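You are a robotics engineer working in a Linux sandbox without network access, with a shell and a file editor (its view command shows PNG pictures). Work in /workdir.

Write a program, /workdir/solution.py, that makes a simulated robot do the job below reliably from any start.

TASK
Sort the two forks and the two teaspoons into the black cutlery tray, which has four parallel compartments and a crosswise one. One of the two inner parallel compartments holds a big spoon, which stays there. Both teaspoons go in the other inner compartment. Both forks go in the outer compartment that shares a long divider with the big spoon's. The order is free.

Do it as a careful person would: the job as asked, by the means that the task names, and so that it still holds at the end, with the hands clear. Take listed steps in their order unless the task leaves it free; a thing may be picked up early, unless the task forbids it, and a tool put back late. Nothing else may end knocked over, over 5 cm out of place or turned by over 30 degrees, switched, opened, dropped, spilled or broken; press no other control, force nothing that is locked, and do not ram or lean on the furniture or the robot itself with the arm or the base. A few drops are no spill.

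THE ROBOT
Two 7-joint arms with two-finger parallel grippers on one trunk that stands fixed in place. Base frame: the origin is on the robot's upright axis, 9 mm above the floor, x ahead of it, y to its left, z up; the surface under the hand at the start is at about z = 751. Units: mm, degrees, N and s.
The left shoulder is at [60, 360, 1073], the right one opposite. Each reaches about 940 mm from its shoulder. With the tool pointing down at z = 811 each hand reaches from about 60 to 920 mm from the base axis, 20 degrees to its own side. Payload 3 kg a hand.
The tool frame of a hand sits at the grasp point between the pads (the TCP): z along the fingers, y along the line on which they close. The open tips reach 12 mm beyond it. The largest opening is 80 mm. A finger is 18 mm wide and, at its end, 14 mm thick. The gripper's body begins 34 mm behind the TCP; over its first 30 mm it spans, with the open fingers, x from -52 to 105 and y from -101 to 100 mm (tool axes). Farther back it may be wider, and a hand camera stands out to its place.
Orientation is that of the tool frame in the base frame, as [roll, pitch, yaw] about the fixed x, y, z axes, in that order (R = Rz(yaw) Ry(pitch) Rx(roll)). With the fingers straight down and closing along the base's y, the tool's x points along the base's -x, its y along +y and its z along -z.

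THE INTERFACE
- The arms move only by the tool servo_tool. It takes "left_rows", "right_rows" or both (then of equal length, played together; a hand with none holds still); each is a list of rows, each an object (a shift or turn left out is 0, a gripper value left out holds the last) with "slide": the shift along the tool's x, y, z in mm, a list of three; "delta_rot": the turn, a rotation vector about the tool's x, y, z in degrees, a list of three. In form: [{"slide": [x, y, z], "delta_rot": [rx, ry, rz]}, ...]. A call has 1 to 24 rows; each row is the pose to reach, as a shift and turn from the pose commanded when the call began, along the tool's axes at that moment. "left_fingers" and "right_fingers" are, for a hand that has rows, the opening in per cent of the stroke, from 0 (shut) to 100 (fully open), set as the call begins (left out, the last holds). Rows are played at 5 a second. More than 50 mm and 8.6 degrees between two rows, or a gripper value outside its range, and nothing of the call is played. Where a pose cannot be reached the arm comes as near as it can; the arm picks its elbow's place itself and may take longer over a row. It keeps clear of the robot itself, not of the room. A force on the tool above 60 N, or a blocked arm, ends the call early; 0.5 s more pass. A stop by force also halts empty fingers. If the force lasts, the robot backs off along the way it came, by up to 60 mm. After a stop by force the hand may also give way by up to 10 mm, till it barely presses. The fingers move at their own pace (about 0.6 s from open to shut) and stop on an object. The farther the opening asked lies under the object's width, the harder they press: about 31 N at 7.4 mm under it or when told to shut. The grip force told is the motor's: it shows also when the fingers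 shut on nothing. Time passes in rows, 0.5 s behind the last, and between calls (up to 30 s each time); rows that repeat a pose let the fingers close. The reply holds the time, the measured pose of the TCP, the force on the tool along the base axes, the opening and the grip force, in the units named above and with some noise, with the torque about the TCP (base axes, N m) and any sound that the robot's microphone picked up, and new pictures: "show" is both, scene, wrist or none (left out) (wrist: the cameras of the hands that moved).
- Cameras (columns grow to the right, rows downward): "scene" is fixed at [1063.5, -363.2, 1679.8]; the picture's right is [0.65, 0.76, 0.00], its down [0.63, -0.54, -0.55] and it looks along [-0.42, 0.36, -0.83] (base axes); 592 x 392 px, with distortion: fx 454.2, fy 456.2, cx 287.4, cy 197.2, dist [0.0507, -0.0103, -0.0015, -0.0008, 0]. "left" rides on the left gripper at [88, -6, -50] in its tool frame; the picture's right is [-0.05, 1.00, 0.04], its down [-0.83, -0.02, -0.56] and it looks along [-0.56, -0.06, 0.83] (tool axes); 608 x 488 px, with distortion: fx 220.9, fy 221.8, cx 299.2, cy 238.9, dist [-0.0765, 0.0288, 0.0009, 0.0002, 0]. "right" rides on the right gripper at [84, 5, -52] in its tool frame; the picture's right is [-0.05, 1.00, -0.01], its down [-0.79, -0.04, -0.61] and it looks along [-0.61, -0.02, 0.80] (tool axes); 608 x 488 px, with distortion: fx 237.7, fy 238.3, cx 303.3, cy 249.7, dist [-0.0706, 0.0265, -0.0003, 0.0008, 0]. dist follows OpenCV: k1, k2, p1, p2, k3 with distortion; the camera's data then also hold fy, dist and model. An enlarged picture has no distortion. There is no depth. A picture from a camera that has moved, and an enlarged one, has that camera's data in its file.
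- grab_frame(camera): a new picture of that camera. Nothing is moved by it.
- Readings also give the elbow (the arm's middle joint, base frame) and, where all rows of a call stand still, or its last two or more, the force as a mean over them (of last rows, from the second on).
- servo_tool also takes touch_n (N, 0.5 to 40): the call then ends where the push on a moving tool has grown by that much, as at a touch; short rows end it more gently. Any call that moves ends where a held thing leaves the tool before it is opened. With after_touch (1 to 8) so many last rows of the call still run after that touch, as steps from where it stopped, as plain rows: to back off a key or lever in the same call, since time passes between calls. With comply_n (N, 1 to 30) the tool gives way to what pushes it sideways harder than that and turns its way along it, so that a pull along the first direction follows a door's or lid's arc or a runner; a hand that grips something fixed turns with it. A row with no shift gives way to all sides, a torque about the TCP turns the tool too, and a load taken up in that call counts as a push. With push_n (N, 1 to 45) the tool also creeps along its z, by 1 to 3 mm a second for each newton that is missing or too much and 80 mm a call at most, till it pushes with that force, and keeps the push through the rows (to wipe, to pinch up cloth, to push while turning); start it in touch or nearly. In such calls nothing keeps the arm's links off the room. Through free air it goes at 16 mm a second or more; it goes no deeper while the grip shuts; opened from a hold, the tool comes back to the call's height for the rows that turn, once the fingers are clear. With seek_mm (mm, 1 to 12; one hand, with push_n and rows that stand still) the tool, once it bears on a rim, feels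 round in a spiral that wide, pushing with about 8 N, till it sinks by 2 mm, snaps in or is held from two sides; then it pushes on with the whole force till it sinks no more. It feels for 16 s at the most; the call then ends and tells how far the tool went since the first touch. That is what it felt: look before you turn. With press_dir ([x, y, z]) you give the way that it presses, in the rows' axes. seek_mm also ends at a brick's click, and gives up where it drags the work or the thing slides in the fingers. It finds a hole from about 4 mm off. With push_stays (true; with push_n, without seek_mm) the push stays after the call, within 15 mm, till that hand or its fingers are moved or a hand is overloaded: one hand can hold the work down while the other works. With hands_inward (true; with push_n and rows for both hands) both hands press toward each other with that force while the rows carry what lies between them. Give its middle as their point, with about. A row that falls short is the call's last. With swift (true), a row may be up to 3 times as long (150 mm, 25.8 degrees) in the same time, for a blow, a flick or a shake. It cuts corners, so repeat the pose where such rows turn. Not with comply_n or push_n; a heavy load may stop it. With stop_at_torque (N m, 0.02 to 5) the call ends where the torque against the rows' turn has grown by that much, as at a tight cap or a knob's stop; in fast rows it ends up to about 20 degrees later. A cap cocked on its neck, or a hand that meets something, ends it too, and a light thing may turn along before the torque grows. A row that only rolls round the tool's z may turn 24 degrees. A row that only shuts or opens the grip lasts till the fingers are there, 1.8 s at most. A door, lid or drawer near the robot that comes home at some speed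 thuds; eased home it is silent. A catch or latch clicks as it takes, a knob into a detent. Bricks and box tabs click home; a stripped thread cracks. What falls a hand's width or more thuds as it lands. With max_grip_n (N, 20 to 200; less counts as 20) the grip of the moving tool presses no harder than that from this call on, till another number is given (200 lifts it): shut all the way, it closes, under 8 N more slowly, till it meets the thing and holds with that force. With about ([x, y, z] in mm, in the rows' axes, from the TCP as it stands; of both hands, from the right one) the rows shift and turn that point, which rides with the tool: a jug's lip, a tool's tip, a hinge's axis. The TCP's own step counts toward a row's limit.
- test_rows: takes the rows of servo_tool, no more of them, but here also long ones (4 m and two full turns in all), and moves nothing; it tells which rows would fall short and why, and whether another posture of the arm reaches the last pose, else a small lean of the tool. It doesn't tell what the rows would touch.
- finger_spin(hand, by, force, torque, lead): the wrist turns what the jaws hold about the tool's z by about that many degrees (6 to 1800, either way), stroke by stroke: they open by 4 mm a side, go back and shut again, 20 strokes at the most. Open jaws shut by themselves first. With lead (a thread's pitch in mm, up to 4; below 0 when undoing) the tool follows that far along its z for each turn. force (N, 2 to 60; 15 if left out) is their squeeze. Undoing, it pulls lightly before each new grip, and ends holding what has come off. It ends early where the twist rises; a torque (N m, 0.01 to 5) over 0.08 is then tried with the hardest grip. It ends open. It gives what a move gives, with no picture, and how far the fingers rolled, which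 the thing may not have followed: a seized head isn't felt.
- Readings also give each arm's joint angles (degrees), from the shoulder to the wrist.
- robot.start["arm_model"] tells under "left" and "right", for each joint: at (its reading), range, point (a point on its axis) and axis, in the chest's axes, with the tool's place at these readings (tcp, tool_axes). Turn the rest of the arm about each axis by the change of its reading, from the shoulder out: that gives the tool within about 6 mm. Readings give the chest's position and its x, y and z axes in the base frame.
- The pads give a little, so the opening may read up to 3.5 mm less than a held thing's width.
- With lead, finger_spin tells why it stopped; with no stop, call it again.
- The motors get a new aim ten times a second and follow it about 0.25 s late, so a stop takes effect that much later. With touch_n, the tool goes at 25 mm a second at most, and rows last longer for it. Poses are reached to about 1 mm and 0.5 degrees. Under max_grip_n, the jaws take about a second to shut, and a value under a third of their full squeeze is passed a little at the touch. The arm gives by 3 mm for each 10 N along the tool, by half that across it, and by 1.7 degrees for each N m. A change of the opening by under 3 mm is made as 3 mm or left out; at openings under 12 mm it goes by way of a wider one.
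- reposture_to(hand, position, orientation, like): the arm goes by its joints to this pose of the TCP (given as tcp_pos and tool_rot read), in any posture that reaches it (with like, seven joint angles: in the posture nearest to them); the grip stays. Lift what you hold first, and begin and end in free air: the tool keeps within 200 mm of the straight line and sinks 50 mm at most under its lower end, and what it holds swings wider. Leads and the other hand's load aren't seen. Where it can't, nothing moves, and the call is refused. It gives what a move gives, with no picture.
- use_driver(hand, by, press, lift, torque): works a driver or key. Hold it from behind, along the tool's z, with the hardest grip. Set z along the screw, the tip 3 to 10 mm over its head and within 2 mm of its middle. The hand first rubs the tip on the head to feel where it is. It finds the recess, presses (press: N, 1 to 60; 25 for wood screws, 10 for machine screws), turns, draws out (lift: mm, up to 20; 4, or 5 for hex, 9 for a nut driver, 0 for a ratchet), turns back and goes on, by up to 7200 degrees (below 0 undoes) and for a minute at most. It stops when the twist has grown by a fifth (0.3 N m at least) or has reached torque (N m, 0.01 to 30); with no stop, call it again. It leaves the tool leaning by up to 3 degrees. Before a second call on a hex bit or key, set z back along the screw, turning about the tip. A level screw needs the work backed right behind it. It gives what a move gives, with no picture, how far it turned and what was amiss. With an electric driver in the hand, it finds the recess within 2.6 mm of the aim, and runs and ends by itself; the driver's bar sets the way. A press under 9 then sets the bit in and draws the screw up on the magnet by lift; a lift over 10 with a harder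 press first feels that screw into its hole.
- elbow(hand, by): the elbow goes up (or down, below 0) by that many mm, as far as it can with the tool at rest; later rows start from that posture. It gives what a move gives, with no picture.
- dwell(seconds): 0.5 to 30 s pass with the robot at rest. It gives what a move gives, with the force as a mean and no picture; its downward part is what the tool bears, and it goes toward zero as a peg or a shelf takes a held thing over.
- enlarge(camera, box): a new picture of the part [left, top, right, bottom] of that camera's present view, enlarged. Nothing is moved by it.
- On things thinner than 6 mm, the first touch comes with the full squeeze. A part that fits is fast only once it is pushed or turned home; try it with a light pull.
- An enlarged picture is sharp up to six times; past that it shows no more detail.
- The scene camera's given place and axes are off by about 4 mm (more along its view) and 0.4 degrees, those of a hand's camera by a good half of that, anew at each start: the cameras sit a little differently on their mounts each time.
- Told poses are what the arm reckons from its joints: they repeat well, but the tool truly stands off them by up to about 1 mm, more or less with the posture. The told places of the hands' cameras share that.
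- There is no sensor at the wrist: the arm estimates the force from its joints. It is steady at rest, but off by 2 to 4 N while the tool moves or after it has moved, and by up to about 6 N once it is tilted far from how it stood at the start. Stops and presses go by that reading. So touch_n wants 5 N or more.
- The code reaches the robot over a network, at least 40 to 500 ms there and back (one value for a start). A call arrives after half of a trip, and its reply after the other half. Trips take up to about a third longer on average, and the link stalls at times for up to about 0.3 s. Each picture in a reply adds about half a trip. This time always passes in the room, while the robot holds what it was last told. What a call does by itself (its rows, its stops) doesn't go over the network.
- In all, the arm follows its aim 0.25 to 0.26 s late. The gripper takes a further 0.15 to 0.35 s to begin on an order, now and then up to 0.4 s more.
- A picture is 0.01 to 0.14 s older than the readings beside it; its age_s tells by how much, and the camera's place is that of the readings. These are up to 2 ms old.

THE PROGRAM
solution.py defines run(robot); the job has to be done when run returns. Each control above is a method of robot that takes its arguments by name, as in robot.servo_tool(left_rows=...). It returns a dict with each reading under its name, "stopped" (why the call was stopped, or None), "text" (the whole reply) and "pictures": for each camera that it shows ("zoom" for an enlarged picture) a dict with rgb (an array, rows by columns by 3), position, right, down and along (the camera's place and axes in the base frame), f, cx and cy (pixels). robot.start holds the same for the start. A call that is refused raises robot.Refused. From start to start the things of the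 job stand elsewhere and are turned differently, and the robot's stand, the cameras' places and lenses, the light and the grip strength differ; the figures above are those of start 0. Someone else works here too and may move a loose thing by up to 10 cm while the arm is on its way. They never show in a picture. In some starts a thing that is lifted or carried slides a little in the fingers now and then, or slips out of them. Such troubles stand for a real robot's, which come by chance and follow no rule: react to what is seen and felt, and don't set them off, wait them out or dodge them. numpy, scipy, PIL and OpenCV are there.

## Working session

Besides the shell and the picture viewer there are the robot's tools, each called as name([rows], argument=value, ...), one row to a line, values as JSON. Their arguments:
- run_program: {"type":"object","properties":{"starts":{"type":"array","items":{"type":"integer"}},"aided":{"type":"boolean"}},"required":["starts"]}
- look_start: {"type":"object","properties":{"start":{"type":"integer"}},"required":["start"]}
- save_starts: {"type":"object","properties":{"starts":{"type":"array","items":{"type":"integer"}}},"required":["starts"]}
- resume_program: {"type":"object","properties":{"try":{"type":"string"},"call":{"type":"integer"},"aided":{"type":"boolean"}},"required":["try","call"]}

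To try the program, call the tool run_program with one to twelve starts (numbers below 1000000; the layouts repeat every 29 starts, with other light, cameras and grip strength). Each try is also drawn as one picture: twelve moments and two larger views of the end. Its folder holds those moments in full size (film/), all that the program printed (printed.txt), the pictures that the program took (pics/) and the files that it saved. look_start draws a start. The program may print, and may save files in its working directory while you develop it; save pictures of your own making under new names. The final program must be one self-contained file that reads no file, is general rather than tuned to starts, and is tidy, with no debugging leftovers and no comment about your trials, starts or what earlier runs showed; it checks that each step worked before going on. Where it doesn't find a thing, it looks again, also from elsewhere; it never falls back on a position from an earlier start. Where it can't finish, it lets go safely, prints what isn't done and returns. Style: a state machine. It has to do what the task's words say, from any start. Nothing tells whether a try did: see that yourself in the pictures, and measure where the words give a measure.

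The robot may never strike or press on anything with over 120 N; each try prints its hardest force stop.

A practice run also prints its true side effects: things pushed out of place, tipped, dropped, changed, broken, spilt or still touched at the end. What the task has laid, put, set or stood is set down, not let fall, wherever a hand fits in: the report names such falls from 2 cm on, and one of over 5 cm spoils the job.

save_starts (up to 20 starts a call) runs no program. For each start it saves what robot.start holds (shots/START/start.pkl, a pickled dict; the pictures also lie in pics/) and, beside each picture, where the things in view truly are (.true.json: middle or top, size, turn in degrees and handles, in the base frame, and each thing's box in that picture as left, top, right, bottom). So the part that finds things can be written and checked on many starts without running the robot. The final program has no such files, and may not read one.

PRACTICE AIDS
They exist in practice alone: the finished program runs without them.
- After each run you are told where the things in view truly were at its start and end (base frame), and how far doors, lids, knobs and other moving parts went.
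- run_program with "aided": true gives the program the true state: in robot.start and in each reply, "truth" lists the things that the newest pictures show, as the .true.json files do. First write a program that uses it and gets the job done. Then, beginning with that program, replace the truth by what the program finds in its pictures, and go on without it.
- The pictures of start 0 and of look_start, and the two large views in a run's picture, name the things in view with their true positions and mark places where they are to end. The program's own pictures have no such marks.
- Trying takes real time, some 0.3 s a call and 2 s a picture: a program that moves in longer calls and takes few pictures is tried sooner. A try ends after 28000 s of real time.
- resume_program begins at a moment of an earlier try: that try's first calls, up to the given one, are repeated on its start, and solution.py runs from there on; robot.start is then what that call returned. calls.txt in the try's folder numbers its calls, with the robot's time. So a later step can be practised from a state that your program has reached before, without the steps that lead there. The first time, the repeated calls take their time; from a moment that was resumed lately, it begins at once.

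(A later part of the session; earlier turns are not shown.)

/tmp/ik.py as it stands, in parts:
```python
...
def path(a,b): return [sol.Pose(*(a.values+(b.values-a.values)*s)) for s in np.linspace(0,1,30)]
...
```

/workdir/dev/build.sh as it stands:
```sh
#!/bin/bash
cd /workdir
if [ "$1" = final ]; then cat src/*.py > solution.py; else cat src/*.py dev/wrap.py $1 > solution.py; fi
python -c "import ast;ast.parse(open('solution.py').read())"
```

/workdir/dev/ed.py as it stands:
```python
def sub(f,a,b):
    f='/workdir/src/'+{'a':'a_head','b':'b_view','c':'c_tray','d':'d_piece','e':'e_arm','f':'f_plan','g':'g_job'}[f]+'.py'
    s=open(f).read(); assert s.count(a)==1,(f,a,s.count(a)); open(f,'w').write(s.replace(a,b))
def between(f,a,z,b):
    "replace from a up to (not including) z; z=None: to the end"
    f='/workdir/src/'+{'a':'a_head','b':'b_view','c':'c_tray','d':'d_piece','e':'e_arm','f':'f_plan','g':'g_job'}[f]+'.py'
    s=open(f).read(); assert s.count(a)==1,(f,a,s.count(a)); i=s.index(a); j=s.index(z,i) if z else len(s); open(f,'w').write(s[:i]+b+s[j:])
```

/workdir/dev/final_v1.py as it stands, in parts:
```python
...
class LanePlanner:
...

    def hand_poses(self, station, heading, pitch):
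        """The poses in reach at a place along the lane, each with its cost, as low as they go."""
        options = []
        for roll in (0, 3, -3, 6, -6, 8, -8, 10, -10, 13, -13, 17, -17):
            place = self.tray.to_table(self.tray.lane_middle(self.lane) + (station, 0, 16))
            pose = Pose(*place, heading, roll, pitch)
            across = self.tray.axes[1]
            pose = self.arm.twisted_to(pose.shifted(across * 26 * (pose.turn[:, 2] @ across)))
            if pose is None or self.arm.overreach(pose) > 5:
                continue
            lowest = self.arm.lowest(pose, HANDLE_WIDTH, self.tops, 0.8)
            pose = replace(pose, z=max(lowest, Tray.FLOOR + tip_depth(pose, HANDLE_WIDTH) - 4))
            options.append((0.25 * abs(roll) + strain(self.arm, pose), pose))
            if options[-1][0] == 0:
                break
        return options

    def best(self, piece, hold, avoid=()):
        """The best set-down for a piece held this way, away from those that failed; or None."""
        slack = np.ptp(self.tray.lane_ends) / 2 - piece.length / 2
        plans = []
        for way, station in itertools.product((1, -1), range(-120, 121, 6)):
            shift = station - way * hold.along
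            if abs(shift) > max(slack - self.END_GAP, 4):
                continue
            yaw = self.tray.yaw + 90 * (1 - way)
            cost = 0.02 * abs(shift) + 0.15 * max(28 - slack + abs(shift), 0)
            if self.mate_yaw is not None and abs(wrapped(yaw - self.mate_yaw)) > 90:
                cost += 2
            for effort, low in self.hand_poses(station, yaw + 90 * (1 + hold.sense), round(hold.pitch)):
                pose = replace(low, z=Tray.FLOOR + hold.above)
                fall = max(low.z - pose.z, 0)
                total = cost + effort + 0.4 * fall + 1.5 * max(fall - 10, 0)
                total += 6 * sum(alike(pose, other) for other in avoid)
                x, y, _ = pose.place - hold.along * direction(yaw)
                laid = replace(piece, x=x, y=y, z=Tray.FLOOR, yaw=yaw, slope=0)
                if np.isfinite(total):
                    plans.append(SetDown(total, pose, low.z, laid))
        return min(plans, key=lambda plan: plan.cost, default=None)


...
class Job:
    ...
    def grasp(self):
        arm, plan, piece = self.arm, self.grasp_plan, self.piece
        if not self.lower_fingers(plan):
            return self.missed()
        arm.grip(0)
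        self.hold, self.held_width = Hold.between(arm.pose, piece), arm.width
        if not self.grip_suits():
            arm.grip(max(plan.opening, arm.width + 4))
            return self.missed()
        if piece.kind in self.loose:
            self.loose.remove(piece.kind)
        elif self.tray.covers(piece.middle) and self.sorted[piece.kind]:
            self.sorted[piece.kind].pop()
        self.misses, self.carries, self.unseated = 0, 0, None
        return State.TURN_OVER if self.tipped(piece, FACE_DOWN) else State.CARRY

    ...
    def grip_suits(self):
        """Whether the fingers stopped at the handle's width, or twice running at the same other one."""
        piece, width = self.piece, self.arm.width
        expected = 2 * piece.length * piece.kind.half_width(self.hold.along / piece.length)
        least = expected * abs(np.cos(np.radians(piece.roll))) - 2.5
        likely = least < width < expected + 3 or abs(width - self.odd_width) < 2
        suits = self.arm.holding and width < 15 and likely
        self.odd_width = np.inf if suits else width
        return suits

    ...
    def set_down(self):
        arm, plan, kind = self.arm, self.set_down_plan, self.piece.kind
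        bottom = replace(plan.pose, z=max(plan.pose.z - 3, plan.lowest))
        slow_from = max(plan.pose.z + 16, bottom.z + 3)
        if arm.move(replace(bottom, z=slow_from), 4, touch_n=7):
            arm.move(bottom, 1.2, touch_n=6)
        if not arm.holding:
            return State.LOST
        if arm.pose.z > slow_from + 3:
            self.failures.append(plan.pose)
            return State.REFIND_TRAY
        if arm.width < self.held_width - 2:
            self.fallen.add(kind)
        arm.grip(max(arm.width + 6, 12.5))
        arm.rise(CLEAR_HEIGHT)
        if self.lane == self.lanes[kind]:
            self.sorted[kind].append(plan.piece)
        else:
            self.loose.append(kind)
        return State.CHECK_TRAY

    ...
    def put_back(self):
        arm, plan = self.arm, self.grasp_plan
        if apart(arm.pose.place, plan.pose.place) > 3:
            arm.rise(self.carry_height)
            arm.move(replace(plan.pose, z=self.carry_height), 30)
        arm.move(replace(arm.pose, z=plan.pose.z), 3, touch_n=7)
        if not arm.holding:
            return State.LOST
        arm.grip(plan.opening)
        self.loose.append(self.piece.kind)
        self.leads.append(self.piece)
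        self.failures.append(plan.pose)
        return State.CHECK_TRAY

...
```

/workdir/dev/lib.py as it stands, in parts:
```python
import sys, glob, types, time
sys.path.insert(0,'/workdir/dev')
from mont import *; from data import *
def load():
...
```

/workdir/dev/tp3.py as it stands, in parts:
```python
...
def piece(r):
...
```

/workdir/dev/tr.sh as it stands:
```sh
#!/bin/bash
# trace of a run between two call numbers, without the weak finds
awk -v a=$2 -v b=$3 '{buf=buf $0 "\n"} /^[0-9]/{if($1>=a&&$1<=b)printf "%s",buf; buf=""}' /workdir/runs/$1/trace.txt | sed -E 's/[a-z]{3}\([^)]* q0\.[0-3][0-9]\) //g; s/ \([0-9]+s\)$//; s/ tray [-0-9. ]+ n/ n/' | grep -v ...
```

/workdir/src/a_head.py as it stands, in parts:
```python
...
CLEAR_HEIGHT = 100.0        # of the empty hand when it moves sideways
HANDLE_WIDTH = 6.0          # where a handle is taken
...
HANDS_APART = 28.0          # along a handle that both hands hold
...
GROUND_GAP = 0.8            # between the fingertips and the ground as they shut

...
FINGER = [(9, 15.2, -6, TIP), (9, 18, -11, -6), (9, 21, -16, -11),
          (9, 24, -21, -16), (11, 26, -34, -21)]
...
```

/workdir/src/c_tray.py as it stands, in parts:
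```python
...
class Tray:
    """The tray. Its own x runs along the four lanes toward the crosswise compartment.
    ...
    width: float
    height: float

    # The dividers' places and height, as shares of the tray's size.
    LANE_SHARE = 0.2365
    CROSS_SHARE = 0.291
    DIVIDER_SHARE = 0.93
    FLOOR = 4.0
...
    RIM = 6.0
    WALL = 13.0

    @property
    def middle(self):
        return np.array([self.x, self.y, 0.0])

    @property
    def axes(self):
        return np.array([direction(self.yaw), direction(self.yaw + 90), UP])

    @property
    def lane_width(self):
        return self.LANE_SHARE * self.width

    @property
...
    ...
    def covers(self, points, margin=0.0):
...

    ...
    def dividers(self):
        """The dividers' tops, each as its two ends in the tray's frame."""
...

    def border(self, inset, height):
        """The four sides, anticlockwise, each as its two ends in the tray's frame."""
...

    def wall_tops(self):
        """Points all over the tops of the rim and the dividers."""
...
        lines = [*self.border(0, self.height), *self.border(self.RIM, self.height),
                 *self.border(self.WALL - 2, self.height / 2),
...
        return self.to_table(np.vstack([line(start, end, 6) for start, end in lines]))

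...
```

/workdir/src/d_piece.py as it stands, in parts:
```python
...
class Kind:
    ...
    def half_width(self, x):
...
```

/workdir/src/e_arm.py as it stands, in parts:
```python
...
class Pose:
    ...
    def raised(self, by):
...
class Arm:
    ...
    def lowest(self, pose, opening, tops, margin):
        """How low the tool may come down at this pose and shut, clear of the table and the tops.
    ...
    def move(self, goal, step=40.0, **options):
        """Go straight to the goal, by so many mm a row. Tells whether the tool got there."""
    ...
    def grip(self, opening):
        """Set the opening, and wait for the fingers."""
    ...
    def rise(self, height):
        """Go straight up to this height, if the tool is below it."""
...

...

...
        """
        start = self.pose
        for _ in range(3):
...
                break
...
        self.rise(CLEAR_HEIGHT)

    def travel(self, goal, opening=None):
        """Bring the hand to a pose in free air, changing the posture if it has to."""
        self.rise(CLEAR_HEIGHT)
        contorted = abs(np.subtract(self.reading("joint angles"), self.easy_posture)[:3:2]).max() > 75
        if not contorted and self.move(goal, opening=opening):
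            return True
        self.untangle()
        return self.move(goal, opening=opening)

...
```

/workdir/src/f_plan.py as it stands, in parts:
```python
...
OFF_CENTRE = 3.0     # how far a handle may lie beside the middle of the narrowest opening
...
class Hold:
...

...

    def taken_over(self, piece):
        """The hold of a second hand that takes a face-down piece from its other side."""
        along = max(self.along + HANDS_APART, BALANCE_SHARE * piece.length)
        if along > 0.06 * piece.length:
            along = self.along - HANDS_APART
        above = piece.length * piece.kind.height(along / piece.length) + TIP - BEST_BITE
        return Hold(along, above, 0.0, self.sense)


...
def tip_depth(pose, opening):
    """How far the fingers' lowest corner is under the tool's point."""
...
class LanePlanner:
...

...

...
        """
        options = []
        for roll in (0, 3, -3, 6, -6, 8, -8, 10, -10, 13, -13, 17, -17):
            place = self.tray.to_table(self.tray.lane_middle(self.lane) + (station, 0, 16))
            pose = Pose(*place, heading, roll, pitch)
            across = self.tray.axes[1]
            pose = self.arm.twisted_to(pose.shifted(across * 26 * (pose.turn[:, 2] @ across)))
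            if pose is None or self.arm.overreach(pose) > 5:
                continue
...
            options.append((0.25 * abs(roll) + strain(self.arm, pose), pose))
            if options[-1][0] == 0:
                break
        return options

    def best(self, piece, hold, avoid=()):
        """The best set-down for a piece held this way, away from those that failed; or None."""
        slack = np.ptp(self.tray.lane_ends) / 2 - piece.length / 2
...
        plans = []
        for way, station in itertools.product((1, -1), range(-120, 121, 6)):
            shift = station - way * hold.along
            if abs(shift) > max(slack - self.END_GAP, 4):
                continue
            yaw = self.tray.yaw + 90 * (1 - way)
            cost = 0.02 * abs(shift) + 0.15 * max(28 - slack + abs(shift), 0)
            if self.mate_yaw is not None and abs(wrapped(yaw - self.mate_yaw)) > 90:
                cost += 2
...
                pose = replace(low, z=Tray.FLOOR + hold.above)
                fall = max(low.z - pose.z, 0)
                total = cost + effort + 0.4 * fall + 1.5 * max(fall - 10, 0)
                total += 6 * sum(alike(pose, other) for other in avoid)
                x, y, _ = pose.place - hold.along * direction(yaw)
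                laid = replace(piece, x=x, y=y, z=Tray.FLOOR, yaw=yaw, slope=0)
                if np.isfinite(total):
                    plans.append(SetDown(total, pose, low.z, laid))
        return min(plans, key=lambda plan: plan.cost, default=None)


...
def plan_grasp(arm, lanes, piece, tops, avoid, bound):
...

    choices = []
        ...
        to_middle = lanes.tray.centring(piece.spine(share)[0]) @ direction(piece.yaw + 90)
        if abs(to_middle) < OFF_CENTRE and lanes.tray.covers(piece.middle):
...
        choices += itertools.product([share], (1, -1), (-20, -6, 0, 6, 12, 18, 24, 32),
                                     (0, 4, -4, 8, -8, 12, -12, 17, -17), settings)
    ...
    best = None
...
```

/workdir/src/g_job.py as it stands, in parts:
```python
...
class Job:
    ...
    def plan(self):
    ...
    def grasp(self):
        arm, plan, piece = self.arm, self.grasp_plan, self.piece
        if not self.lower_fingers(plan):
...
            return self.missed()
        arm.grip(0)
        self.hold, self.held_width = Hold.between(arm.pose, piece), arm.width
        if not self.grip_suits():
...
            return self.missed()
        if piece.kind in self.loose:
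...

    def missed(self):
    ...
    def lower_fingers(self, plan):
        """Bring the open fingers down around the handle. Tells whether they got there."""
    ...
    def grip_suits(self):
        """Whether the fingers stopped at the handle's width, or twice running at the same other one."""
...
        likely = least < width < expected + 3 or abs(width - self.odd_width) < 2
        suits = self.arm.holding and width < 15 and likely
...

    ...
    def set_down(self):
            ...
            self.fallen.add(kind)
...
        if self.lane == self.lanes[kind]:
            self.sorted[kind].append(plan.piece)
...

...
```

```bash
cd /workdir && cat > /tmp/ed4.py <<'E'
import sys; sys.path.insert(0,'/workdir/dev')
from ed import *
sub('a','''GROUND_GAP = 0.8 ''','''LET_GO = 3.5                # by how much the fingers open, at least, to release a handle
GROUND_GAP = 0.8 ''')
sub('c','''    @property
    def lane_ends(self):''','''    @property
    def snug_opening(self):
        """A small opening at which the fingers' backs stay clear of both of a lane's dividers."""
        return min(self.lane_width - self.DIVIDER - 2 * max(thick for _, thick, _, _ in FINGER) - 0.5, 12.5)

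    @property
    def lane_ends(self):''')
sub('c','''    RIM = 6.0
''','''    DIVIDER = 3.0
    RIM = 6.0
''')
sub('c','''        lines = [*self.border(0, self.height), *self.border(self.RIM, self.height),
                 *self.border(self.WALL - 2, self.height / 2),
                 *(self.dividers() + (1.5, 1.5, 0)), *(self.dividers() - (1.5, 1.5, 0))]
''','''        face = np.array([1, 1, 0]) * self.DIVIDER / 2
        lines = [*self.border(0, self.height), *self.border(self.RIM, self.height),
                 *self.border(self.WALL - 2, self.height / 2),
                 *(self.dividers() + face), *(self.dividers() - face)]
''')
sub('e','''    def travel(self, goal, opening=None):''','''    def draw_out(self):
        """Raise the open fingers, making sure that nothing hangs on their backs.

        If they can't open any wider a little higher up, they go back down and are narrowed.
        """
        start = self.pose
        for _ in range(3):
            width = self.width
            self.move(start.raised(17), 5)
            self.grip(width + 4.5)
            if self.width > width + 2.5:
                break
            self.move(start, 3, touch_n=12)
            self.grip(width - 3.5)
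        self.rise(CLEAR_HEIGHT)

    def travel(self, goal, opening=None):''')
sub('f','''    def taken_over(self, piece):''','''    def width(self, piece):
        """The handle's width between the fingers."""
        return 2 * piece.length * piece.kind.half_width(self.along / piece.length)

    def taken_over(self, piece):''')
sub('f','''    def hand_poses(self, station, heading, pitch):
        """The poses in reach at a place along the lane, each with its cost, as low as they go."""''','''    def hand_poses(self, station, heading, pitch, opening):
        """The poses in reach at a place along the lane, each with its cost.

        They are as low as leaves the fingers room to open this far.
        """''')
sub('f','''            lowest = self.arm.lowest(pose, HANDLE_WIDTH, self.tops, 0.8)
            pose = replace(pose, z=max(lowest, Tray.FLOOR + tip_depth(pose, HANDLE_WIDTH) - 4))''','''            lowest = self.arm.lowest(pose, opening, self.tops, 0.0)
            pose = replace(pose, z=max(lowest, Tray.FLOOR + tip_depth(pose, opening) - 4))''')
sub('f','''        plans = []
        for way, station''','''        opening = np.ceil(2 * (hold.width(piece) + LET_GO)) / 2
        plans = []
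        for way, station''')
sub('f','''            for effort, low in self.hand_poses(station, yaw + 90 * (1 + hold.sense), round(hold.pitch)):''','''            heading = yaw + 90 * (1 + hold.sense)
            for effort, low in self.hand_poses(station, heading, round(hold.pitch), opening):''')
sub('f','''        if abs(to_middle) < OFF_CENTRE and lanes.tray.covers(piece.middle):
            settings.append((12.5, to_middle))
''','''        if abs(to_middle) < OFF_CENTRE and lanes.tray.covers(piece.middle):
            opening = max(lanes.tray.snug_opening, HANDLE_WIDTH + 2.5)
            play = (opening - HANDLE_WIDTH - 0.5) / 2
            settings.append((opening, np.clip(to_middle, -play, play)))
''')
sub('g','''        if not self.lower_fingers(plan):
            return self.missed()
''','''        if not self.lower_fingers(plan):
            arm.draw_out()
            return self.missed()
''')
sub('g','''            arm.grip(max(plan.opening, arm.width + 4))
            return self.missed()''','''            arm.grip(max(plan.opening, arm.width + LET_GO))
            arm.draw_out()
            return self.missed()''')
sub('g','''        piece, width = self.piece, self.arm.width
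        expected = 2 * piece.length * piece.kind.half_width(self.hold.along / piece.length)
        least = expected * abs(np.cos(np.radians(piece.roll))) - 2.5
''','''        width, expected = self.arm.width, self.hold.width(self.piece)
        least = expected * abs(np.cos(np.radians(self.piece.roll))) - 2.5
''')
sub('g','''        arm.grip(max(arm.width + 6, 12.5))
        arm.rise(CLEAR_HEIGHT)
''','''        arm.grip(max(arm.width + LET_GO, self.tray.snug_opening))
        arm.draw_out()
''')
sub('g','''        arm.grip(plan.opening)
        self.loose''','''        arm.grip(max(plan.opening, arm.width + LET_GO))
        arm.draw_out()
        self.loose''')
E
python /tmp/ed4.py && dev/build.sh && python - <<'E'
import glob,json
s=set()
for f in glob.glob('/workdir/shots/*/pics/*scene*.true.json')+glob.glob('/workdir/shots/*/*scene*.true.json'):
    T=json.load(open(f)); T=T if isinstance(T,list) else T.get('things',T)
    for t in T:
        if t['name']=='cutlery tray' and 'centre' in t: s.add((t['size'][0],t['size'][2],int(f.split('/')[3])))
print(sorted(s))
E
```

```text
[(277.0, 48.0, 11), (279.0, 54.0, 10), (284.0, 49.0, 7), (288.0, 47.0, 3), (294.0, 53.0, 17), (296.0, 51.0, 12), (296.0, 53.0, 5), (299.0, 51.0, 4), (301.0, 47.0, 8), (301.0, 53.0, 1), (302.0, 51.0, 9), (304.0, 47.0, 14), (305.0, 51.0, 13), (308.0, 52.0, 6), (308.0, 54.0, 16), (311.0, 51.0, 0), (312.0, 48.0, 2), (314.0, 51.0, 15)]
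```

run_program(starts=[28,27,26,57,56,69], aided=true)

```text
start 28: the program ran to its end; ended at 283 s after 136 calls; force stops 0; side effects: none; picture: runs/019_start28/film.png
truly, at the start (base frame, mm): fork middle [656.0, 286.0, 767.0], turned 179.0 degrees; cutlery tray top [767.0, 23.0, 759.0], turned 178.0 degrees; fork middle [657.0, 432.0, 767.0], turned 1.0 degrees; teaspoon middle [575.0, -292.0, 762.0], turned -106.0 degrees; cutlery tray top [639.0, 28.0, 759.0], turned 178.0 degrees; teaspoon middle [769.0, -521.0, 762.0], turned -116.0 degrees; cutlery tray middle [670.0, -8.0, 780.0], turned 178.0 degrees; spoon middle [703.0, 25.0, 768.0], turned -92.0 degrees; bowl of chopped crab stick middle [894.0, 332.0, 792.0], turned -104.0 degrees
truly, at the end (base frame, mm): fork middle [766.0, 38.0, 775.0], turned 88.0 degrees; cutlery tray top [765.0, 23.0, 759.0], turned 178.0 degrees; fork middle [766.0, 39.0, 771.0], turned 89.0 degrees; teaspoon middle [636.0, 26.0, 766.0], turned -93.0 degrees; cutlery tray top [638.0, 27.0, 759.0], turned 178.0 degrees; teaspoon middle [637.0, 26.0, 770.0], turned -98.0 degrees; black caviar jar lid middle [793.0, -336.0, 760.0], turned -119.0 degrees
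ST iagcdT iagcdT iagcdT iagcdT F

start 27: the program ran to its end; ended at 336 s after 163 calls; force stops 0; side effects: none; picture: runs/019_start27/film.png
truly, at the start (base frame, mm): fork middle [638.0, 361.0, 772.0], turned 15.0 degrees; cutlery tray top [813.0, 104.0, 765.0], turned 176.0 degrees; fork middle [569.0, 518.0, 772.0], turned -31.0 degrees; teaspoon middle [701.0, -182.0, 768.0], turned 155.0 degrees; cutlery tray top [685.0, 112.0, 765.0], turned 176.0 degrees; teaspoon middle [766.0, -404.0, 768.0], turned -102.0 degrees; black caviar jar lid middle [814.0, -249.0, 765.0], turned -75.0 degrees; red caviar jar lid middle [860.0, -173.0, 765.0], turned -84.0 degrees; cutlery tray middle [715.0, 79.0, 786.0], turned 176.0 degrees
truly, at the end (base frame, mm): fork middle [811.0, 106.0, 776.0], turned 86.0 degrees; cutlery tray top [811.0, 104.0, 765.0], turned 176.0 degrees; fork middle [811.0, 108.0, 780.0], turned 87.0 degrees; teaspoon middle [680.0, 94.0, 772.0], turned -89.0 degrees; cutlery tray top [684.0, 112.0, 765.0], turned 176.0 degrees; teaspoon middle [683.0, 94.0, 775.0], turned -98.0 degrees
ST iagcdT iagiagcdT iagcdT iagc<LOST> iagcdT F

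start 26: the program ran to its end; ended at 375 s after 192 calls; force stops 0; side effects: none; picture: runs/019_start26/film.png
truly, at the start (base frame, mm): fork middle [674.0, 299.0, 764.0], turned 160.0 degrees; cutlery tray top [647.0, -87.0, 757.0], turned 83.0 degrees; fork middle [703.0, 571.0, 764.0], turned -133.0 degrees; teaspoon middle [667.0, -200.0, 759.0], turned -171.0 degrees; cutlery tray top [663.0, 40.0, 757.0], turned 83.0 degrees; teaspoon middle [763.0, -383.0, 759.0], turned -88.0 degrees; cutlery tray middle [624.0, 12.0, 778.0], turned 83.0 degrees; bowl of chopped crab stick middle [855.0, 359.0, 789.0], turned -80.0 degrees; red caviar jar lid middle [786.0, -235.0, 757.0], turned -114.0 degrees; spoon middle [655.0, -24.0, 765.0], turned 173.0 degrees; black caviar jar lid middle [831.0, -318.0, 757.0], turned -99.0 degrees; opened jar of red caviar middle [896.0, -230.0, 779.0], turned -68.0 degrees; large square mould middle [954.0, 107.0, 778.0], turned -85.0 degrees
truly, at the end (base frame, mm): fork middle [658.0, -87.0, 771.0], turned 179.0 degrees; cutlery tray top [647.0, -87.0, 757.0], turned 83.0 degrees; fork middle [658.0, -93.0, 768.0], turned 171.0 degrees; teaspoon middle [662.0, 36.0, 764.0], turned 173.0 degrees; cutlery tray top [663.0, 39.0, 757.0], turned 83.0 degrees; teaspoon middle [662.0, 40.0, 767.0], turned 173.0 degrees
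ST iagcdT iagiagc<LOST> iagcdT iagcdT iagc<LOST> iagc<LOST> iagcdT F

start 57: the program ran to its end; ended at 435 s after 184 calls; force stops 0; side effects: none; picture: runs/019_start57/film.png
truly, at the start (base frame, mm): fork middle [656.0, 286.0, 767.0], turned 179.0 degrees; cutlery tray top [767.0, 23.0, 759.0], turned 178.0 degrees; fork middle [657.0, 432.0, 767.0], turned 1.0 degrees; teaspoon middle [575.0, -292.0, 762.0], turned -106.0 degrees; cutlery tray top [639.0, 28.0, 759.0], turned 178.0 degrees; teaspoon middle [769.0, -521.0, 762.0], turned -116.0 degrees; cutlery tray middle [670.0, -8.0, 780.0], turned 178.0 degrees; spoon middle [703.0, 25.0, 768.0], turned -92.0 degrees; bowl of chopped crab stick middle [894.0, 332.0, 792.0], turned -104.0 degrees; black caviar jar lid middle [793.0, -336.0, 760.0], turned -119.0 degrees
truly, at the end (base frame, mm): fork middle [765.0, 38.0, 775.0], turned 86.0 degrees; cutlery tray top [765.0, 23.0, 759.0], turned 178.0 degrees; fork middle [769.0, 37.0, 771.0], turned 88.0 degrees; teaspoon middle [639.0, 27.0, 766.0], turned -98.0 degrees; cutlery tray top [638.0, 27.0, 759.0], turned 178.0 degrees; teaspoon middle [637.0, 27.0, 770.0], turned -89.0 degrees; black caviar jar lid middle [793.0, -336.0, 760.0], turned -119.0 degrees
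ST iagiagcdT iagcdT iagcdT ST iagcdT F

start 56: the program ran to its end; ended at 378 s after 157 calls; force stops 0; side effects: none; picture: runs/019_start56/film.png
truly, at the start (base frame, mm): fork middle [638.0, 362.0, 772.0], turned 15.0 degrees; cutlery tray top [813.0, 104.0, 765.0], turned 176.0 degrees; fork middle [569.0, 518.0, 772.0], turned -31.0 degrees; teaspoon middle [701.0, -182.0, 768.0], turned 155.0 degrees; cutlery tray top [685.0, 112.0, 765.0], turned 176.0 degrees; teaspoon middle [766.0, -403.0, 768.0], turned -102.0 degrees; cutlery tray middle [715.0, 79.0, 786.0], turned 176.0 degrees; black caviar jar lid middle [814.0, -249.0, 765.0], turned -75.0 degrees; spoon middle [749.0, 108.0, 774.0], turned -94.0 degrees; red caviar jar lid middle [860.0, -173.0, 765.0], turned -84.0 degrees; bowl of chopped crab stick middle [876.0, 398.0, 797.0], turned -49.0 degrees
truly, at the end (base frame, mm): fork middle [814.0, 110.0, 776.0], turned 86.0 degrees; cutlery tray top [809.0, 105.0, 765.0], turned 177.0 degrees; fork middle [809.0, 108.0, 780.0], turned 87.0 degrees; teaspoon middle [679.0, 93.0, 772.0], turned -93.0 degrees; cutlery tray top [682.0, 112.0, 765.0], turned 177.0 degrees; teaspoon middle [679.0, 92.0, 776.0], turned -98.0 degrees
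ST iagcdT iagcdT iagcdT iagi iagcdT F

start 69: the program ran to its end; ended at 316 s after 144 calls; force stops 0; side effects: none; picture: runs/019_start69/film.png
truly, at the start (base frame, mm): fork middle [635.0, 296.0, 765.0], turned 1.0 degrees; cutlery tray top [586.0, 180.0, 757.0], turned -80.0 degrees; fork middle [645.0, 651.0, 765.0], turned -85.0 degrees; teaspoon middle [684.0, -96.0, 760.0], turned 20.0 degrees; cutlery tray top [608.0, 52.0, 757.0], turned -80.0 degrees; teaspoon middle [669.0, -285.0, 760.0], turned -55.0 degrees; cutlery tray middle [634.0, 90.0, 777.0], turned -80.0 degrees; spoon middle [597.0, 116.0, 766.0], turned 10.0 degrees; red caviar jar lid middle [800.0, -183.0, 758.0], turned -138.0 degrees; black caviar jar lid middle [805.0, -280.0, 758.0], turned -49.0 degrees; opened jar of red caviar middle [954.0, -175.0, 780.0], turned -120.0 degrees
truly, at the end (base frame, mm): fork middle [585.0, 180.0, 769.0], turned 9.0 degrees; cutlery tray top [587.0, 178.0, 757.0], turned -80.0 degrees; fork middle [587.0, 179.0, 773.0], turned 9.0 degrees; teaspoon middle [607.0, 49.0, 764.0], turned 8.0 degrees; cutlery tray top [608.0, 50.0, 757.0], turned -80.0 degrees; teaspoon middle [609.0, 43.0, 766.0], turned 11.0 degrees
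ST iagcdT iagcdT iaiagcdT iagcdT F
```

```bash
cd /workdir && cat > dev/sd2.py <<'E'
"set-down calls, compact: z/width(asked)"
import sys,pickle,glob,re,numpy as np
for d in sorted(sum([glob.glob('/workdir/runs/'+a) for a in sys.argv[1:]],[])):
    L=pickle.load(open(d+'/log.pkl','rb')); tr=open(d+'/trace.txt').read().split('\n')
    tz=[t['foot_top_z'][0] for t in L['start']['truth'] if t['name']=='cutlery tray' and 'centre' in t][0]
    print(d.split('/')[-1])
    M=L['marks']
    for k,(n,st) in enumerate(M):
        if st=='SET_DOWN':
            c=[m for m in M[:k] if m[1]=='CARRY'][-1][0]
            s=[l for l in tr if l.startswith(f'{c} CARRY')][0].split(' c')[1].rsplit(' w',1)[0].split(' ',1)[1]
            for name,kw,rep in L['calls'][n+1:M[k+1][0]]:
                h='left' if 'left_rows' in kw else 'right'
                s+=f" | {rep[h+'_tcp_pos'][2]-tz:.0f}{'*' if rep['stopped'] else ''} {rep[h+'_width']}"+(f"({kw[h+'_fingers']*.8:.1f})" if h+'_fingers' in kw else '')
            print('  ',s)
E
python dev/sd2.py '019_*'; dev/tr.sh 019_start26 50 100 | grep -v found | cut -c1-140
```

```text
019_start26
   [662 -92 18 -7 3 6] low27 | 26 5.8 | 26 9.5(9.3) | 44 9.5 | 44 13.6(14.0) | 100 13.6
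   [644 -88 21 -7 0 0] low22 | 30* 6.1 | 30 13.4(9.6) | 47 13.4 | 47 17.5(17.9) | 100 17.5
   [661 39 20 -7 0 0] low20 | 21 5.4 | 21 8.8(8.9) | 37 8.8 | 37 13.8(13.3) | 100 13.8
   [663 40 18 -8 0 0] low20 | 30* 5.1 | 30 8.2(8.8) | 47 8.2 | 47 13.1(12.7) | 100 13.1
019_start27
   [813 109 18 -94 0 0] low17 | 17 5.9 | 16 9.5(9.4) | 33 9.7 | 33 13.8(14.0) | 100 13.8
   [812 110 17 86 0 0] low18 | 27* 5.9 | 27 9.8(9.4) | 44 9.8 | 44 14.8(14.3) | 100 14.8
   [683 94 22 86 0 0] low19 | 22* 5.2 | 22 9.3(8.7) | 38 9.3 | 38 13.4(13.8) | 99 13.4
   [682 93 23 86 0 0] low19 | 28* 5.0 | 28 7.7(8.7) | 45 7.7 | 45 11.7(12.2) | 99 11.7
019_start28
   [639 28 18 88 0 0] low18 | 18 4.6 | 18 8.0(8.6) | 34 8.0 | 34 12.0(12.5) | 100 12.0
   [638 27 17 88 0 0] low19 | 28* 4.6 | 29 9.4(8.7) | 46 9.4 | 46 14.4(13.9) | 100 14.4
   [767 40 18 -92 0 1] low20 | 20 5.4 | 20 9.0(8.9) | 37 9.0 | 37 13.9(13.5) | 100 13.9
   [766 40 18 -92 0 0] low18 | 28* 5.4 | 28 9.0(8.9) | 44 9.0 | 45 13.9(13.5) | 100 13.9
019_start56
   [813 108 18 -94 -3 0] low23 | 22 6.0 | 22 9.2(9.5) | 40 9.2 | 39 14.3(13.7) | 99 14.3
   [680 93 20 87 0 0] low19 | 19 5.3 | 17 8.3(8.8) | 36 8.5 | 35 12.6(12.8) | 98 12.6
   [680 93 18 87 0 0] low18 | 28* 4.9 | 28 8.0(8.5) | 45 8.0 | 45 12.1(12.5) | 99 12.1
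   [809 109 18 87 0 0] low18 | 28* 5.8 | 28 9.5(9.3) | 44 9.5 | 44 13.6(14.0) | 100 13.6
019_start57
   [768 38 18 -92 0 0] low20 | 20 5.5 | 20 9.1(9.0) | 38 9.1 | 38 14.0(13.6) | 100 14.0
   [638 27 18 88 0 0] low20 | 19 4.9 | 20 7.8(8.7) | 37 7.8 | 37 12.7(12.3) | 100 12.7
   [766 41 17 -92 0 0] low20 | 30* 5.5 | 30 9.1(9.0) | 47 9.1 | 46 14.0(13.6) | 101 14.0
   [637 23 18 88 0 0] low22 | 28* 4.7 | 28 7.5(8.4) | 45 7.5 | 46 12.5(12.0) | 99 12.5
019_start69
   [608 52 21 189 0 0] low17 | 20* 5.1 | 20 10.1(9.7) | 37 10.1 | 36 15.1(14.6) | 100 15.1
   [609 51 17 190 0 0] low16 | 29* 4.8 | 29 9.6(9.9) | 46 9.5 | 46 14.6(14.1) | 99 14.6
   [587 180 19 -170 0 0] low17 | 18 6.6 | 16 9.2(10.1) | 34 9.2 | 34 14.2(13.7) | 99 14.2
   [589 179 17 9 0 0] low16 | 29* 6.5 | 28 9.1(10.0) | 45 9.1 | 45 14.0(13.6) | 100 14.0
52 INSPECT l for(674,298,1 a160 s0 r3 L181 q0.64)
58 PLAN l c2.4 [672 299 14 -20 0 0] o24 True lane 3
   # 62 STOP touch [[671.9, 299.4, 765.0]]
60 GRASP l w28.1 odd 0.0 felt-seen -0.1
   TRUE fork [622, 229, 764] a 163.0 tilt 0
68 INSPECT l for(622,227,0 a163 s-0 r-2 L181 q0.63)
74 PLAN l c3.7 [620 228 16 -17 4 -0] o24 False lane 3
76 GRASP l w6.3 odd inf felt-seen -0.1
   # 80 STOP the held thing left the tool; the comman [[621.2, 227.1, 834.6]]
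79 CARRY l hold 1,16,-0,1 c0.6 [644 -88 20 -7 0 0] low22 w0.0
80 LOST l 
   TRUE fork [629, 226, 764] a 161.0 tilt 0
80 INSPECT l for(631,224,0 a161 s0 r0 L181 q0.63)
87 PLAN l c3.8 [629 225 16 -19 4 0] o24 False lane 3
89 GRASP l w6.1 odd inf felt-seen -0.1
92 CARRY l hold 2,17,0,1 c0.4 [644 -88 21 -7 0 0] low22 w6.1
   TRUE fork [646, -88, 850] a 172.0 tilt 4
   # 97 STOP touch [[644.9, -88.2, 781.9]]
95 SET_DOWN l 
```

```bash
cd /workdir && python - <<'E'
import sys; sys.path.insert(0,'/workdir/dev')
from ed import *
sub('e','self.grip(width - 3.5)','self.grip(width - 4)')
E
cat > dev/p9.py <<'E'


# probe: release too wide for a narrow lane
Tray.snug_opening=14.0
E
dev/build.sh dev/p9.py
```

```text
(no output)
```

run_program(starts=[28,56], aided=true)

```text
start 28: the program ran to its end; ended at 337 s after 160 calls; force stops 0; side effects: none; picture: runs/020_start28/film.png
truly, at the start (base frame, mm): fork middle [656.0, 286.0, 767.0], turned 179.0 degrees; cutlery tray top [767.0, 23.0, 759.0], turned 178.0 degrees; fork middle [657.0, 432.0, 767.0], turned 1.0 degrees; teaspoon middle [575.0, -292.0, 762.0], turned -106.0 degrees; cutlery tray top [639.0, 28.0, 759.0], turned 178.0 degrees; teaspoon middle [769.0, -521.0, 762.0], turned -116.0 degrees; cutlery tray middle [670.0, -8.0, 780.0], turned 178.0 degrees; spoon middle [703.0, 25.0, 768.0], turned -92.0 degrees; bowl of chopped crab stick middle [894.0, 332.0, 792.0], turned -104.0 degrees
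truly, at the end (base frame, mm): fork middle [766.0, 46.0, 775.0], turned 88.0 degrees; cutlery tray top [765.0, 24.0, 759.0], turned 178.0 degrees; fork middle [768.0, 47.0, 771.0], turned 89.0 degrees; teaspoon middle [637.0, 29.0, 766.0], turned -92.0 degrees; cutlery tray top [637.0, 29.0, 759.0], turned 178.0 degrees; teaspoon middle [631.0, 28.0, 768.0], turned -90.0 degrees; black caviar jar lid middle [793.0, -336.0, 760.0], turned -119.0 degrees
ST iagcdT iagiagcdT iagcdT iagcdT F

start 56: the program ran to its end; ended at 345 s after 138 calls; force stops 0; side effects: none; picture: runs/020_start56/film.png
truly, at the start (base frame, mm): fork middle [638.0, 362.0, 772.0], turned 15.0 degrees; cutlery tray top [813.0, 104.0, 765.0], turned 176.0 degrees; fork middle [569.0, 518.0, 772.0], turned -31.0 degrees; teaspoon middle [701.0, -182.0, 768.0], turned 155.0 degrees; cutlery tray top [685.0, 112.0, 765.0], turned 176.0 degrees; teaspoon middle [766.0, -403.0, 768.0], turned -102.0 degrees; cutlery tray middle [715.0, 79.0, 786.0], turned 176.0 degrees; black caviar jar lid middle [814.0, -249.0, 765.0], turned -75.0 degrees; spoon middle [749.0, 108.0, 774.0], turned -94.0 degrees; red caviar jar lid middle [860.0, -173.0, 765.0], turned -84.0 degrees; bowl of chopped crab stick middle [876.0, 398.0, 797.0], turned -49.0 degrees
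truly, at the end (base frame, mm): fork middle [807.0, 109.0, 776.0], turned 87.0 degrees; cutlery tray top [806.0, 105.0, 765.0], turned 177.0 degrees; fork middle [804.0, 107.0, 780.0], turned 87.0 degrees; teaspoon middle [675.0, 92.0, 772.0], turned -94.0 degrees; cutlery tray top [678.0, 112.0, 765.0], turned 177.0 degrees; teaspoon middle [669.0, 91.0, 774.0], turned -91.0 degrees
ST iagcdT iagcdT iagcdT iagcdT F
```

```bash
cd /workdir && python dev/sd2.py '020_*'
```

```text
020_start28
   [639 27 18 88 0 0] low19 | 18 4.6 | 18 10.2(14.0) | 34 10.2 | 34 10.2(14.7) | 19 10.2 | 20 6.1(6.2) | 36 6.1 | 36 11.0(10.6) | 100 11.0
   [638 27 18 88 0 0] low20 | 29* 4.6 | 29 14.7(14.0) | 46 14.7 | 46 19.7(19.2) | 100 19.7
   [767 46 18 -92 0 0] low19 | 19 5.4 | 18 13.1(14.0) | 35 13.3 | 35 13.4(17.6) | 21 13.6 | 19 8.3(9.1) | 35 8.3 | 36 12.5(12.8) | 99 12.5
   [765 41 18 -92 0 0] low18 | 28* 5.4 | 28 14.4(14.0) | 45 14.4 | 44 18.4(18.9) | 100 18.4
020_start56
   [812 108 18 -94 0 0] low18 | 18 6.0 | 18 13.3(14.0) | 36 13.9 | 35 17.9(17.8) | 99 17.9
   [680 92 23 86 0 0] low18 | 22 5.1 | 22 10.5(14.0) | 35 10.5 | 35 10.5(15.0) | 22 10.5 | 23 6.0(6.5) | 39 6.0 | 39 10.0(10.5) | 100 10.0
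   [680 99 18 87 0 0] low19 | 27* 5.1 | 27 14.1(14.0) | 43 14.1 | 44 19.0(18.6) | 99 19.0
   [807 110 19 87 0 0] low18 | 28* 5.8 | 28 13.8(14.0) | 44 13.8 | 44 18.9(18.3) | 99 18.9
```

```bash
cd /workdir && dev/build.sh && df -h /workdir | tail -1
```

```text
/dev/vda        252G   14G   68G  18% /
```

run_program(starts=[47,48,49,50,51,52,53,54], aided=true)

```text
start 47: the program ran to its end; ended at 306 s after 144 calls; force stops 0; side effects: none; picture: runs/021_start47/film.png
truly, at the start (base frame, mm): fork middle [597.0, 155.0, 764.0], turned 161.0 degrees; cutlery tray top [643.0, 27.0, 758.0], turned -95.0 degrees; fork middle [724.0, 449.0, 764.0], turned 145.0 degrees; teaspoon middle [611.0, -296.0, 760.0], turned -49.0 degrees; cutlery tray top [631.0, -109.0, 758.0], turned -95.0 degrees; teaspoon middle [516.0, -590.0, 760.0], turned -136.0 degrees; spoon middle [637.0, -41.0, 767.0], turned -5.0 degrees; cutlery tray middle [667.0, -78.0, 780.0], turned -95.0 degrees; red caviar jar lid middle [771.0, -320.0, 758.0], turned -65.0 degrees; bowl of chopped crab stick middle [865.0, 253.0, 790.0], turned -59.0 degrees; black caviar jar lid middle [810.0, -467.0, 758.0], turned -91.0 degrees; opened jar of red caviar middle [870.0, -356.0, 780.0], turned -114.0 degrees
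truly, at the end (base frame, mm): fork middle [640.0, 23.0, 768.0], turned -6.0 degrees; cutlery tray top [643.0, 26.0, 758.0], turned -95.0 degrees; fork middle [643.0, 28.0, 772.0], turned -6.0 degrees; teaspoon middle [632.0, -112.0, 765.0], turned 174.0 degrees; cutlery tray top [631.0, -110.0, 758.0], turned -95.0 degrees; teaspoon middle [631.0, -114.0, 768.0], turned 176.0 degrees; black caviar jar lid middle [810.0, -467.0, 758.0], turned -91.0 degrees; red caviar jar lid middle [771.0, -320.0, 758.0], turned -65.0 degrees
ST iagcdT iagcdT i iagcdT iagcdT F

start 48: the program ran to its end; ended at 355 s after 163 calls; force stops 0; side effects: none; picture: runs/021_start48/film.png
truly, at the start (base frame, mm): fork middle [671.0, 290.0, 776.0], turned -1.0 degrees; cutlery tray top [643.0, 141.0, 769.0], turned -90.0 degrees; fork middle [597.0, 455.0, 776.0], turned -64.0 degrees; teaspoon middle [720.0, -204.0, 773.0], turned 88.0 degrees; cutlery tray top [642.0, 7.0, 769.0], turned -90.0 degrees; teaspoon middle [752.0, -355.0, 773.0], turned 149.0 degrees; spoon middle [642.0, 74.0, 778.0], turned 0.0 degrees; cutlery tray middle [676.0, 40.0, 789.0], turned -90.0 degrees; bowl of chopped crab stick middle [910.0, 356.0, 802.0], turned -60.0 degrees; red caviar jar lid middle [804.0, -222.0, 770.0], turned -129.0 degrees; bowl of chopped egg middle [829.0, 577.0, 802.0], turned -75.0 degrees
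truly, at the end (base frame, mm): fork middle [640.0, 138.0, 779.0], turned -1.0 degrees; cutlery tray top [643.0, 141.0, 769.0], turned -90.0 degrees; fork middle [639.0, 143.0, 783.0], turned -1.0 degrees; teaspoon middle [638.0, 6.0, 776.0], turned -1.0 degrees; cutlery tray top [642.0, 6.0, 769.0], turned -90.0 degrees; teaspoon middle [640.0, 12.0, 778.0], turned -4.0 degrees
ST iagi iagcdT iagcdT iagcdT iagcdT F

start 49: the program ran to its end; ended at 369 s after 147 calls; force stops 0; side effects: none; picture: runs/021_start49/film.png
truly, at the start (base frame, mm): fork middle [747.0, 403.0, 781.0], turned -106.0 degrees; cutlery tray top [617.0, 191.0, 774.0], turned -88.0 degrees; fork middle [578.0, 511.0, 781.0], turned -77.0 degrees; teaspoon middle [546.0, -212.0, 776.0], turned 89.0 degrees; cutlery tray top [622.0, 51.0, 774.0], turned -88.0 degrees; teaspoon middle [677.0, -404.0, 776.0], turned -84.0 degrees; spoon middle [619.0, 121.0, 783.0], turned 2.0 degrees; bowl of chopped crab stick middle [877.0, 322.0, 806.0], turned -96.0 degrees; cutlery tray middle [656.0, 87.0, 796.0], turned -88.0 degrees; bowl of chopped egg middle [901.0, 547.0, 806.0], turned -116.0 degrees
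truly, at the end (base frame, mm): fork middle [617.0, 189.0, 789.0], turned 2.0 degrees; cutlery tray top [617.0, 190.0, 774.0], turned -88.0 degrees; fork middle [615.0, 189.0, 785.0], turned 2.0 degrees; teaspoon middle [624.0, 50.0, 781.0], turned -177.0 degrees; cutlery tray top [622.0, 50.0, 774.0], turned -88.0 degrees; teaspoon middle [622.0, 44.0, 783.0], turned -180.0 degrees; black caviar jar lid middle [764.0, -366.0, 774.0], turned -125.0 degrees
ST iagcdT iagcdT iagcdT i iagcdT F

start 50: the program ran to its end; ended at 306 s after 150 calls; force stops 0; side effects: none; picture: runs/021_start50/film.png
truly, at the start (base frame, mm): fork middle [611.0, 368.0, 779.0], turned -150.0 degrees; cutlery tray top [669.0, -13.0, 772.0], turned 86.0 degrees; fork middle [585.0, 543.0, 779.0], turned 126.0 degrees; teaspoon middle [667.0, -163.0, 775.0], turned 82.0 degrees; cutlery tray top [680.0, 133.0, 772.0], turned 86.0 degrees; teaspoon middle [772.0, -374.0, 775.0], turned -85.0 degrees; spoon middle [674.0, 60.0, 781.0], turned 176.0 degrees; red caviar jar lid middle [802.0, -187.0, 773.0], turned -136.0 degrees; cutlery tray middle [643.0, 99.0, 792.0], turned 86.0 degrees; opened jar of red caviar middle [948.0, -182.0, 795.0], turned -102.0 degrees; black caviar jar lid middle [913.0, -269.0, 773.0], turned -73.0 degrees
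truly, at the end (base frame, mm): fork middle [668.0, -12.0, 787.0], turned 175.0 degrees; cutlery tray top [669.0, -13.0, 772.0], turned 86.0 degrees; fork middle [669.0, -12.0, 783.0], turned 175.0 degrees; teaspoon middle [653.0, 133.0, 779.0], turned 175.0 degrees; cutlery tray top [680.0, 133.0, 772.0], turned 86.0 degrees; teaspoon middle [653.0, 132.0, 783.0], turned 178.0 degrees; bowl of chopped egg middle [810.0, 603.0, 805.0], turned -140.0 degrees
ST iagcdT iagiagcdT iagcdT iagcdT F

start 51: the program ran to its end; ended at 362 s after 154 calls; force stops 0; side effects: none; picture: runs/021_start51/film.png
truly, at the start (base frame, mm): fork middle [693.0, 177.0, 768.0], turned -154.0 degrees; cutlery tray top [624.0, 57.0, 762.0], turned -95.0 degrees; fork middle [728.0, 345.0, 768.0], turned 171.0 degrees; teaspoon middle [605.0, -239.0, 765.0], turned -5.0 degrees; cutlery tray top [612.0, -83.0, 762.0], turned -95.0 degrees; teaspoon middle [647.0, -367.0, 765.0], turned -149.0 degrees; cutlery tray middle [646.0, -51.0, 785.0], turned -95.0 degrees; spoon middle [618.0, -13.0, 771.0], turned -5.0 degrees; red caviar jar lid middle [759.0, -294.0, 762.0], turned -135.0 degrees; black caviar jar lid middle [783.0, -463.0, 762.0], turned -135.0 degrees
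truly, at the end (base frame, mm): fork middle [622.0, 57.0, 777.0], turned -5.0 degrees; cutlery tray top [624.0, 57.0, 762.0], turned -95.0 degrees; fork middle [621.0, 55.0, 773.0], turned -4.0 degrees; teaspoon middle [610.0, -85.0, 769.0], turned -8.0 degrees; cutlery tray top [612.0, -83.0, 762.0], turned -95.0 degrees; teaspoon middle [609.0, -87.0, 773.0], turned 3.0 degrees; black caviar jar lid middle [783.0, -463.0, 762.0], turned -135.0 degrees; red caviar jar lid middle [759.0, -294.0, 762.0], turned -135.0 degrees
ST iagcdT iagc<LOST> iagcdT iagcdT iagcdT F

start 52: the program ran to its end; ended at 351 s after 154 calls; force stops 0; side effects: none; picture: runs/021_start52/film.png
truly, at the start (base frame, mm): fork middle [704.0, 158.0, 774.0], turned -178.0 degrees; cutlery tray top [695.0, 36.0, 767.0], turned -94.0 degrees; fork middle [841.0, 370.0, 774.0], turned 60.0 degrees; teaspoon middle [688.0, -281.0, 770.0], turned -142.0 degrees; cutlery tray top [686.0, -95.0, 767.0], turned -94.0 degrees; teaspoon middle [596.0, -602.0, 770.0], turned -32.0 degrees; spoon middle [690.0, -30.0, 776.0], turned -4.0 degrees; cutlery tray middle [721.0, -65.0, 787.0], turned -94.0 degrees; bowl of chopped crab stick middle [916.0, 255.0, 800.0], turned -104.0 degrees
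truly, at the end (base frame, mm): fork middle [698.0, 36.0, 778.0], turned -4.0 degrees; cutlery tray top [695.0, 35.0, 767.0], turned -94.0 degrees; fork middle [696.0, 35.0, 782.0], turned -2.0 degrees; teaspoon middle [686.0, -93.0, 774.0], turned -5.0 degrees; cutlery tray top [686.0, -96.0, 767.0], turned -94.0 degrees; teaspoon middle [687.0, -99.0, 777.0], turned 4.0 degrees; black caviar jar lid middle [850.0, -456.0, 768.0], turned -83.0 degrees
ST iagiagcdT iagcdT iagcdT iagcdT F

start 53: the program ran to its end; ended at 313 s after 142 calls; force stops 0; side effects: none; picture: runs/021_start53/film.png
truly, at the start (base frame, mm): fork middle [686.0, 359.0, 777.0], turned -179.0 degrees; cutlery tray top [690.0, 202.0, 770.0], turned -88.0 degrees; fork middle [587.0, 574.0, 777.0], turned -32.0 degrees; teaspoon middle [719.0, -126.0, 773.0], turned -24.0 degrees; cutlery tray top [695.0, 71.0, 770.0], turned -88.0 degrees; teaspoon middle [655.0, -313.0, 773.0], turned 128.0 degrees; spoon middle [693.0, 137.0, 779.0], turned 2.0 degrees; cutlery tray middle [724.0, 105.0, 790.0], turned -88.0 degrees; bowl of chopped egg middle [823.0, 597.0, 802.0], turned -126.0 degrees; bowl of chopped crab stick middle [917.0, 400.0, 802.0], turned -132.0 degrees
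truly, at the end (base frame, mm): fork middle [690.0, 203.0, 781.0], turned 3.0 degrees; cutlery tray top [690.0, 202.0, 770.0], turned -88.0 degrees; fork middle [688.0, 204.0, 785.0], turned 4.0 degrees; teaspoon middle [696.0, 68.0, 777.0], turned 3.0 degrees; cutlery tray top [695.0, 71.0, 770.0], turned -88.0 degrees; teaspoon middle [697.0, 74.0, 779.0], turned 0.0 degrees; bowl of chopped egg middle [823.0, 597.0, 802.0], turned -126.0 degrees
ST iagcdT iagcdT iagcdT iagcdT F

start 54: the program ran to its end; ended at 366 s after 163 calls; force stops 0; side effects: none; picture: runs/021_start54/film.png
truly, at the start (base frame, mm): fork middle [591.0, 335.0, 762.0], turned 37.0 degrees; cutlery tray top [619.0, 153.0, 756.0], turned -85.0 degrees; fork middle [549.0, 517.0, 762.0], turned -143.0 degrees; teaspoon middle [580.0, -181.0, 759.0], turned -179.0 degrees; cutlery tray top [630.0, 19.0, 756.0], turned -85.0 degrees; teaspoon middle [768.0, -542.0, 759.0], turned 113.0 degrees; red caviar jar lid middle [795.0, -232.0, 757.0], turned -72.0 degrees; spoon middle [624.0, 86.0, 765.0], turned 5.0 degrees; cutlery tray middle [658.0, 55.0, 778.0], turned -85.0 degrees; black caviar jar lid middle [875.0, -318.0, 757.0], turned -47.0 degrees; bowl of chopped crab stick middle [922.0, 340.0, 789.0], turned -67.0 degrees; opened jar of red caviar middle [937.0, -222.0, 779.0], turned -70.0 degrees; bowl of chopped egg middle [831.0, 554.0, 789.0], turned -115.0 degrees
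truly, at the end (base frame, mm): fork middle [613.0, 150.0, 770.0], turned 6.0 degrees; cutlery tray top [619.0, 153.0, 756.0], turned -85.0 degrees; fork middle [614.0, 153.0, 766.0], turned 5.0 degrees; teaspoon middle [631.0, 18.0, 763.0], turned 5.0 degrees; cutlery tray top [630.0, 18.0, 756.0], turned -85.0 degrees; teaspoon middle [631.0, 18.0, 767.0], turned 5.0 degrees; bowl of chopped egg middle [831.0, 554.0, 789.0], turned -115.0 degrees
truly, parts that move: kitchen scale tare button slides from 0 (shut) to 2 (open) mm: -0 at the start, -0 to -0 on the way, -0 at the end
ST iagcdT i iagcdT iagc<LOST> iagcdT iagcdT F
```

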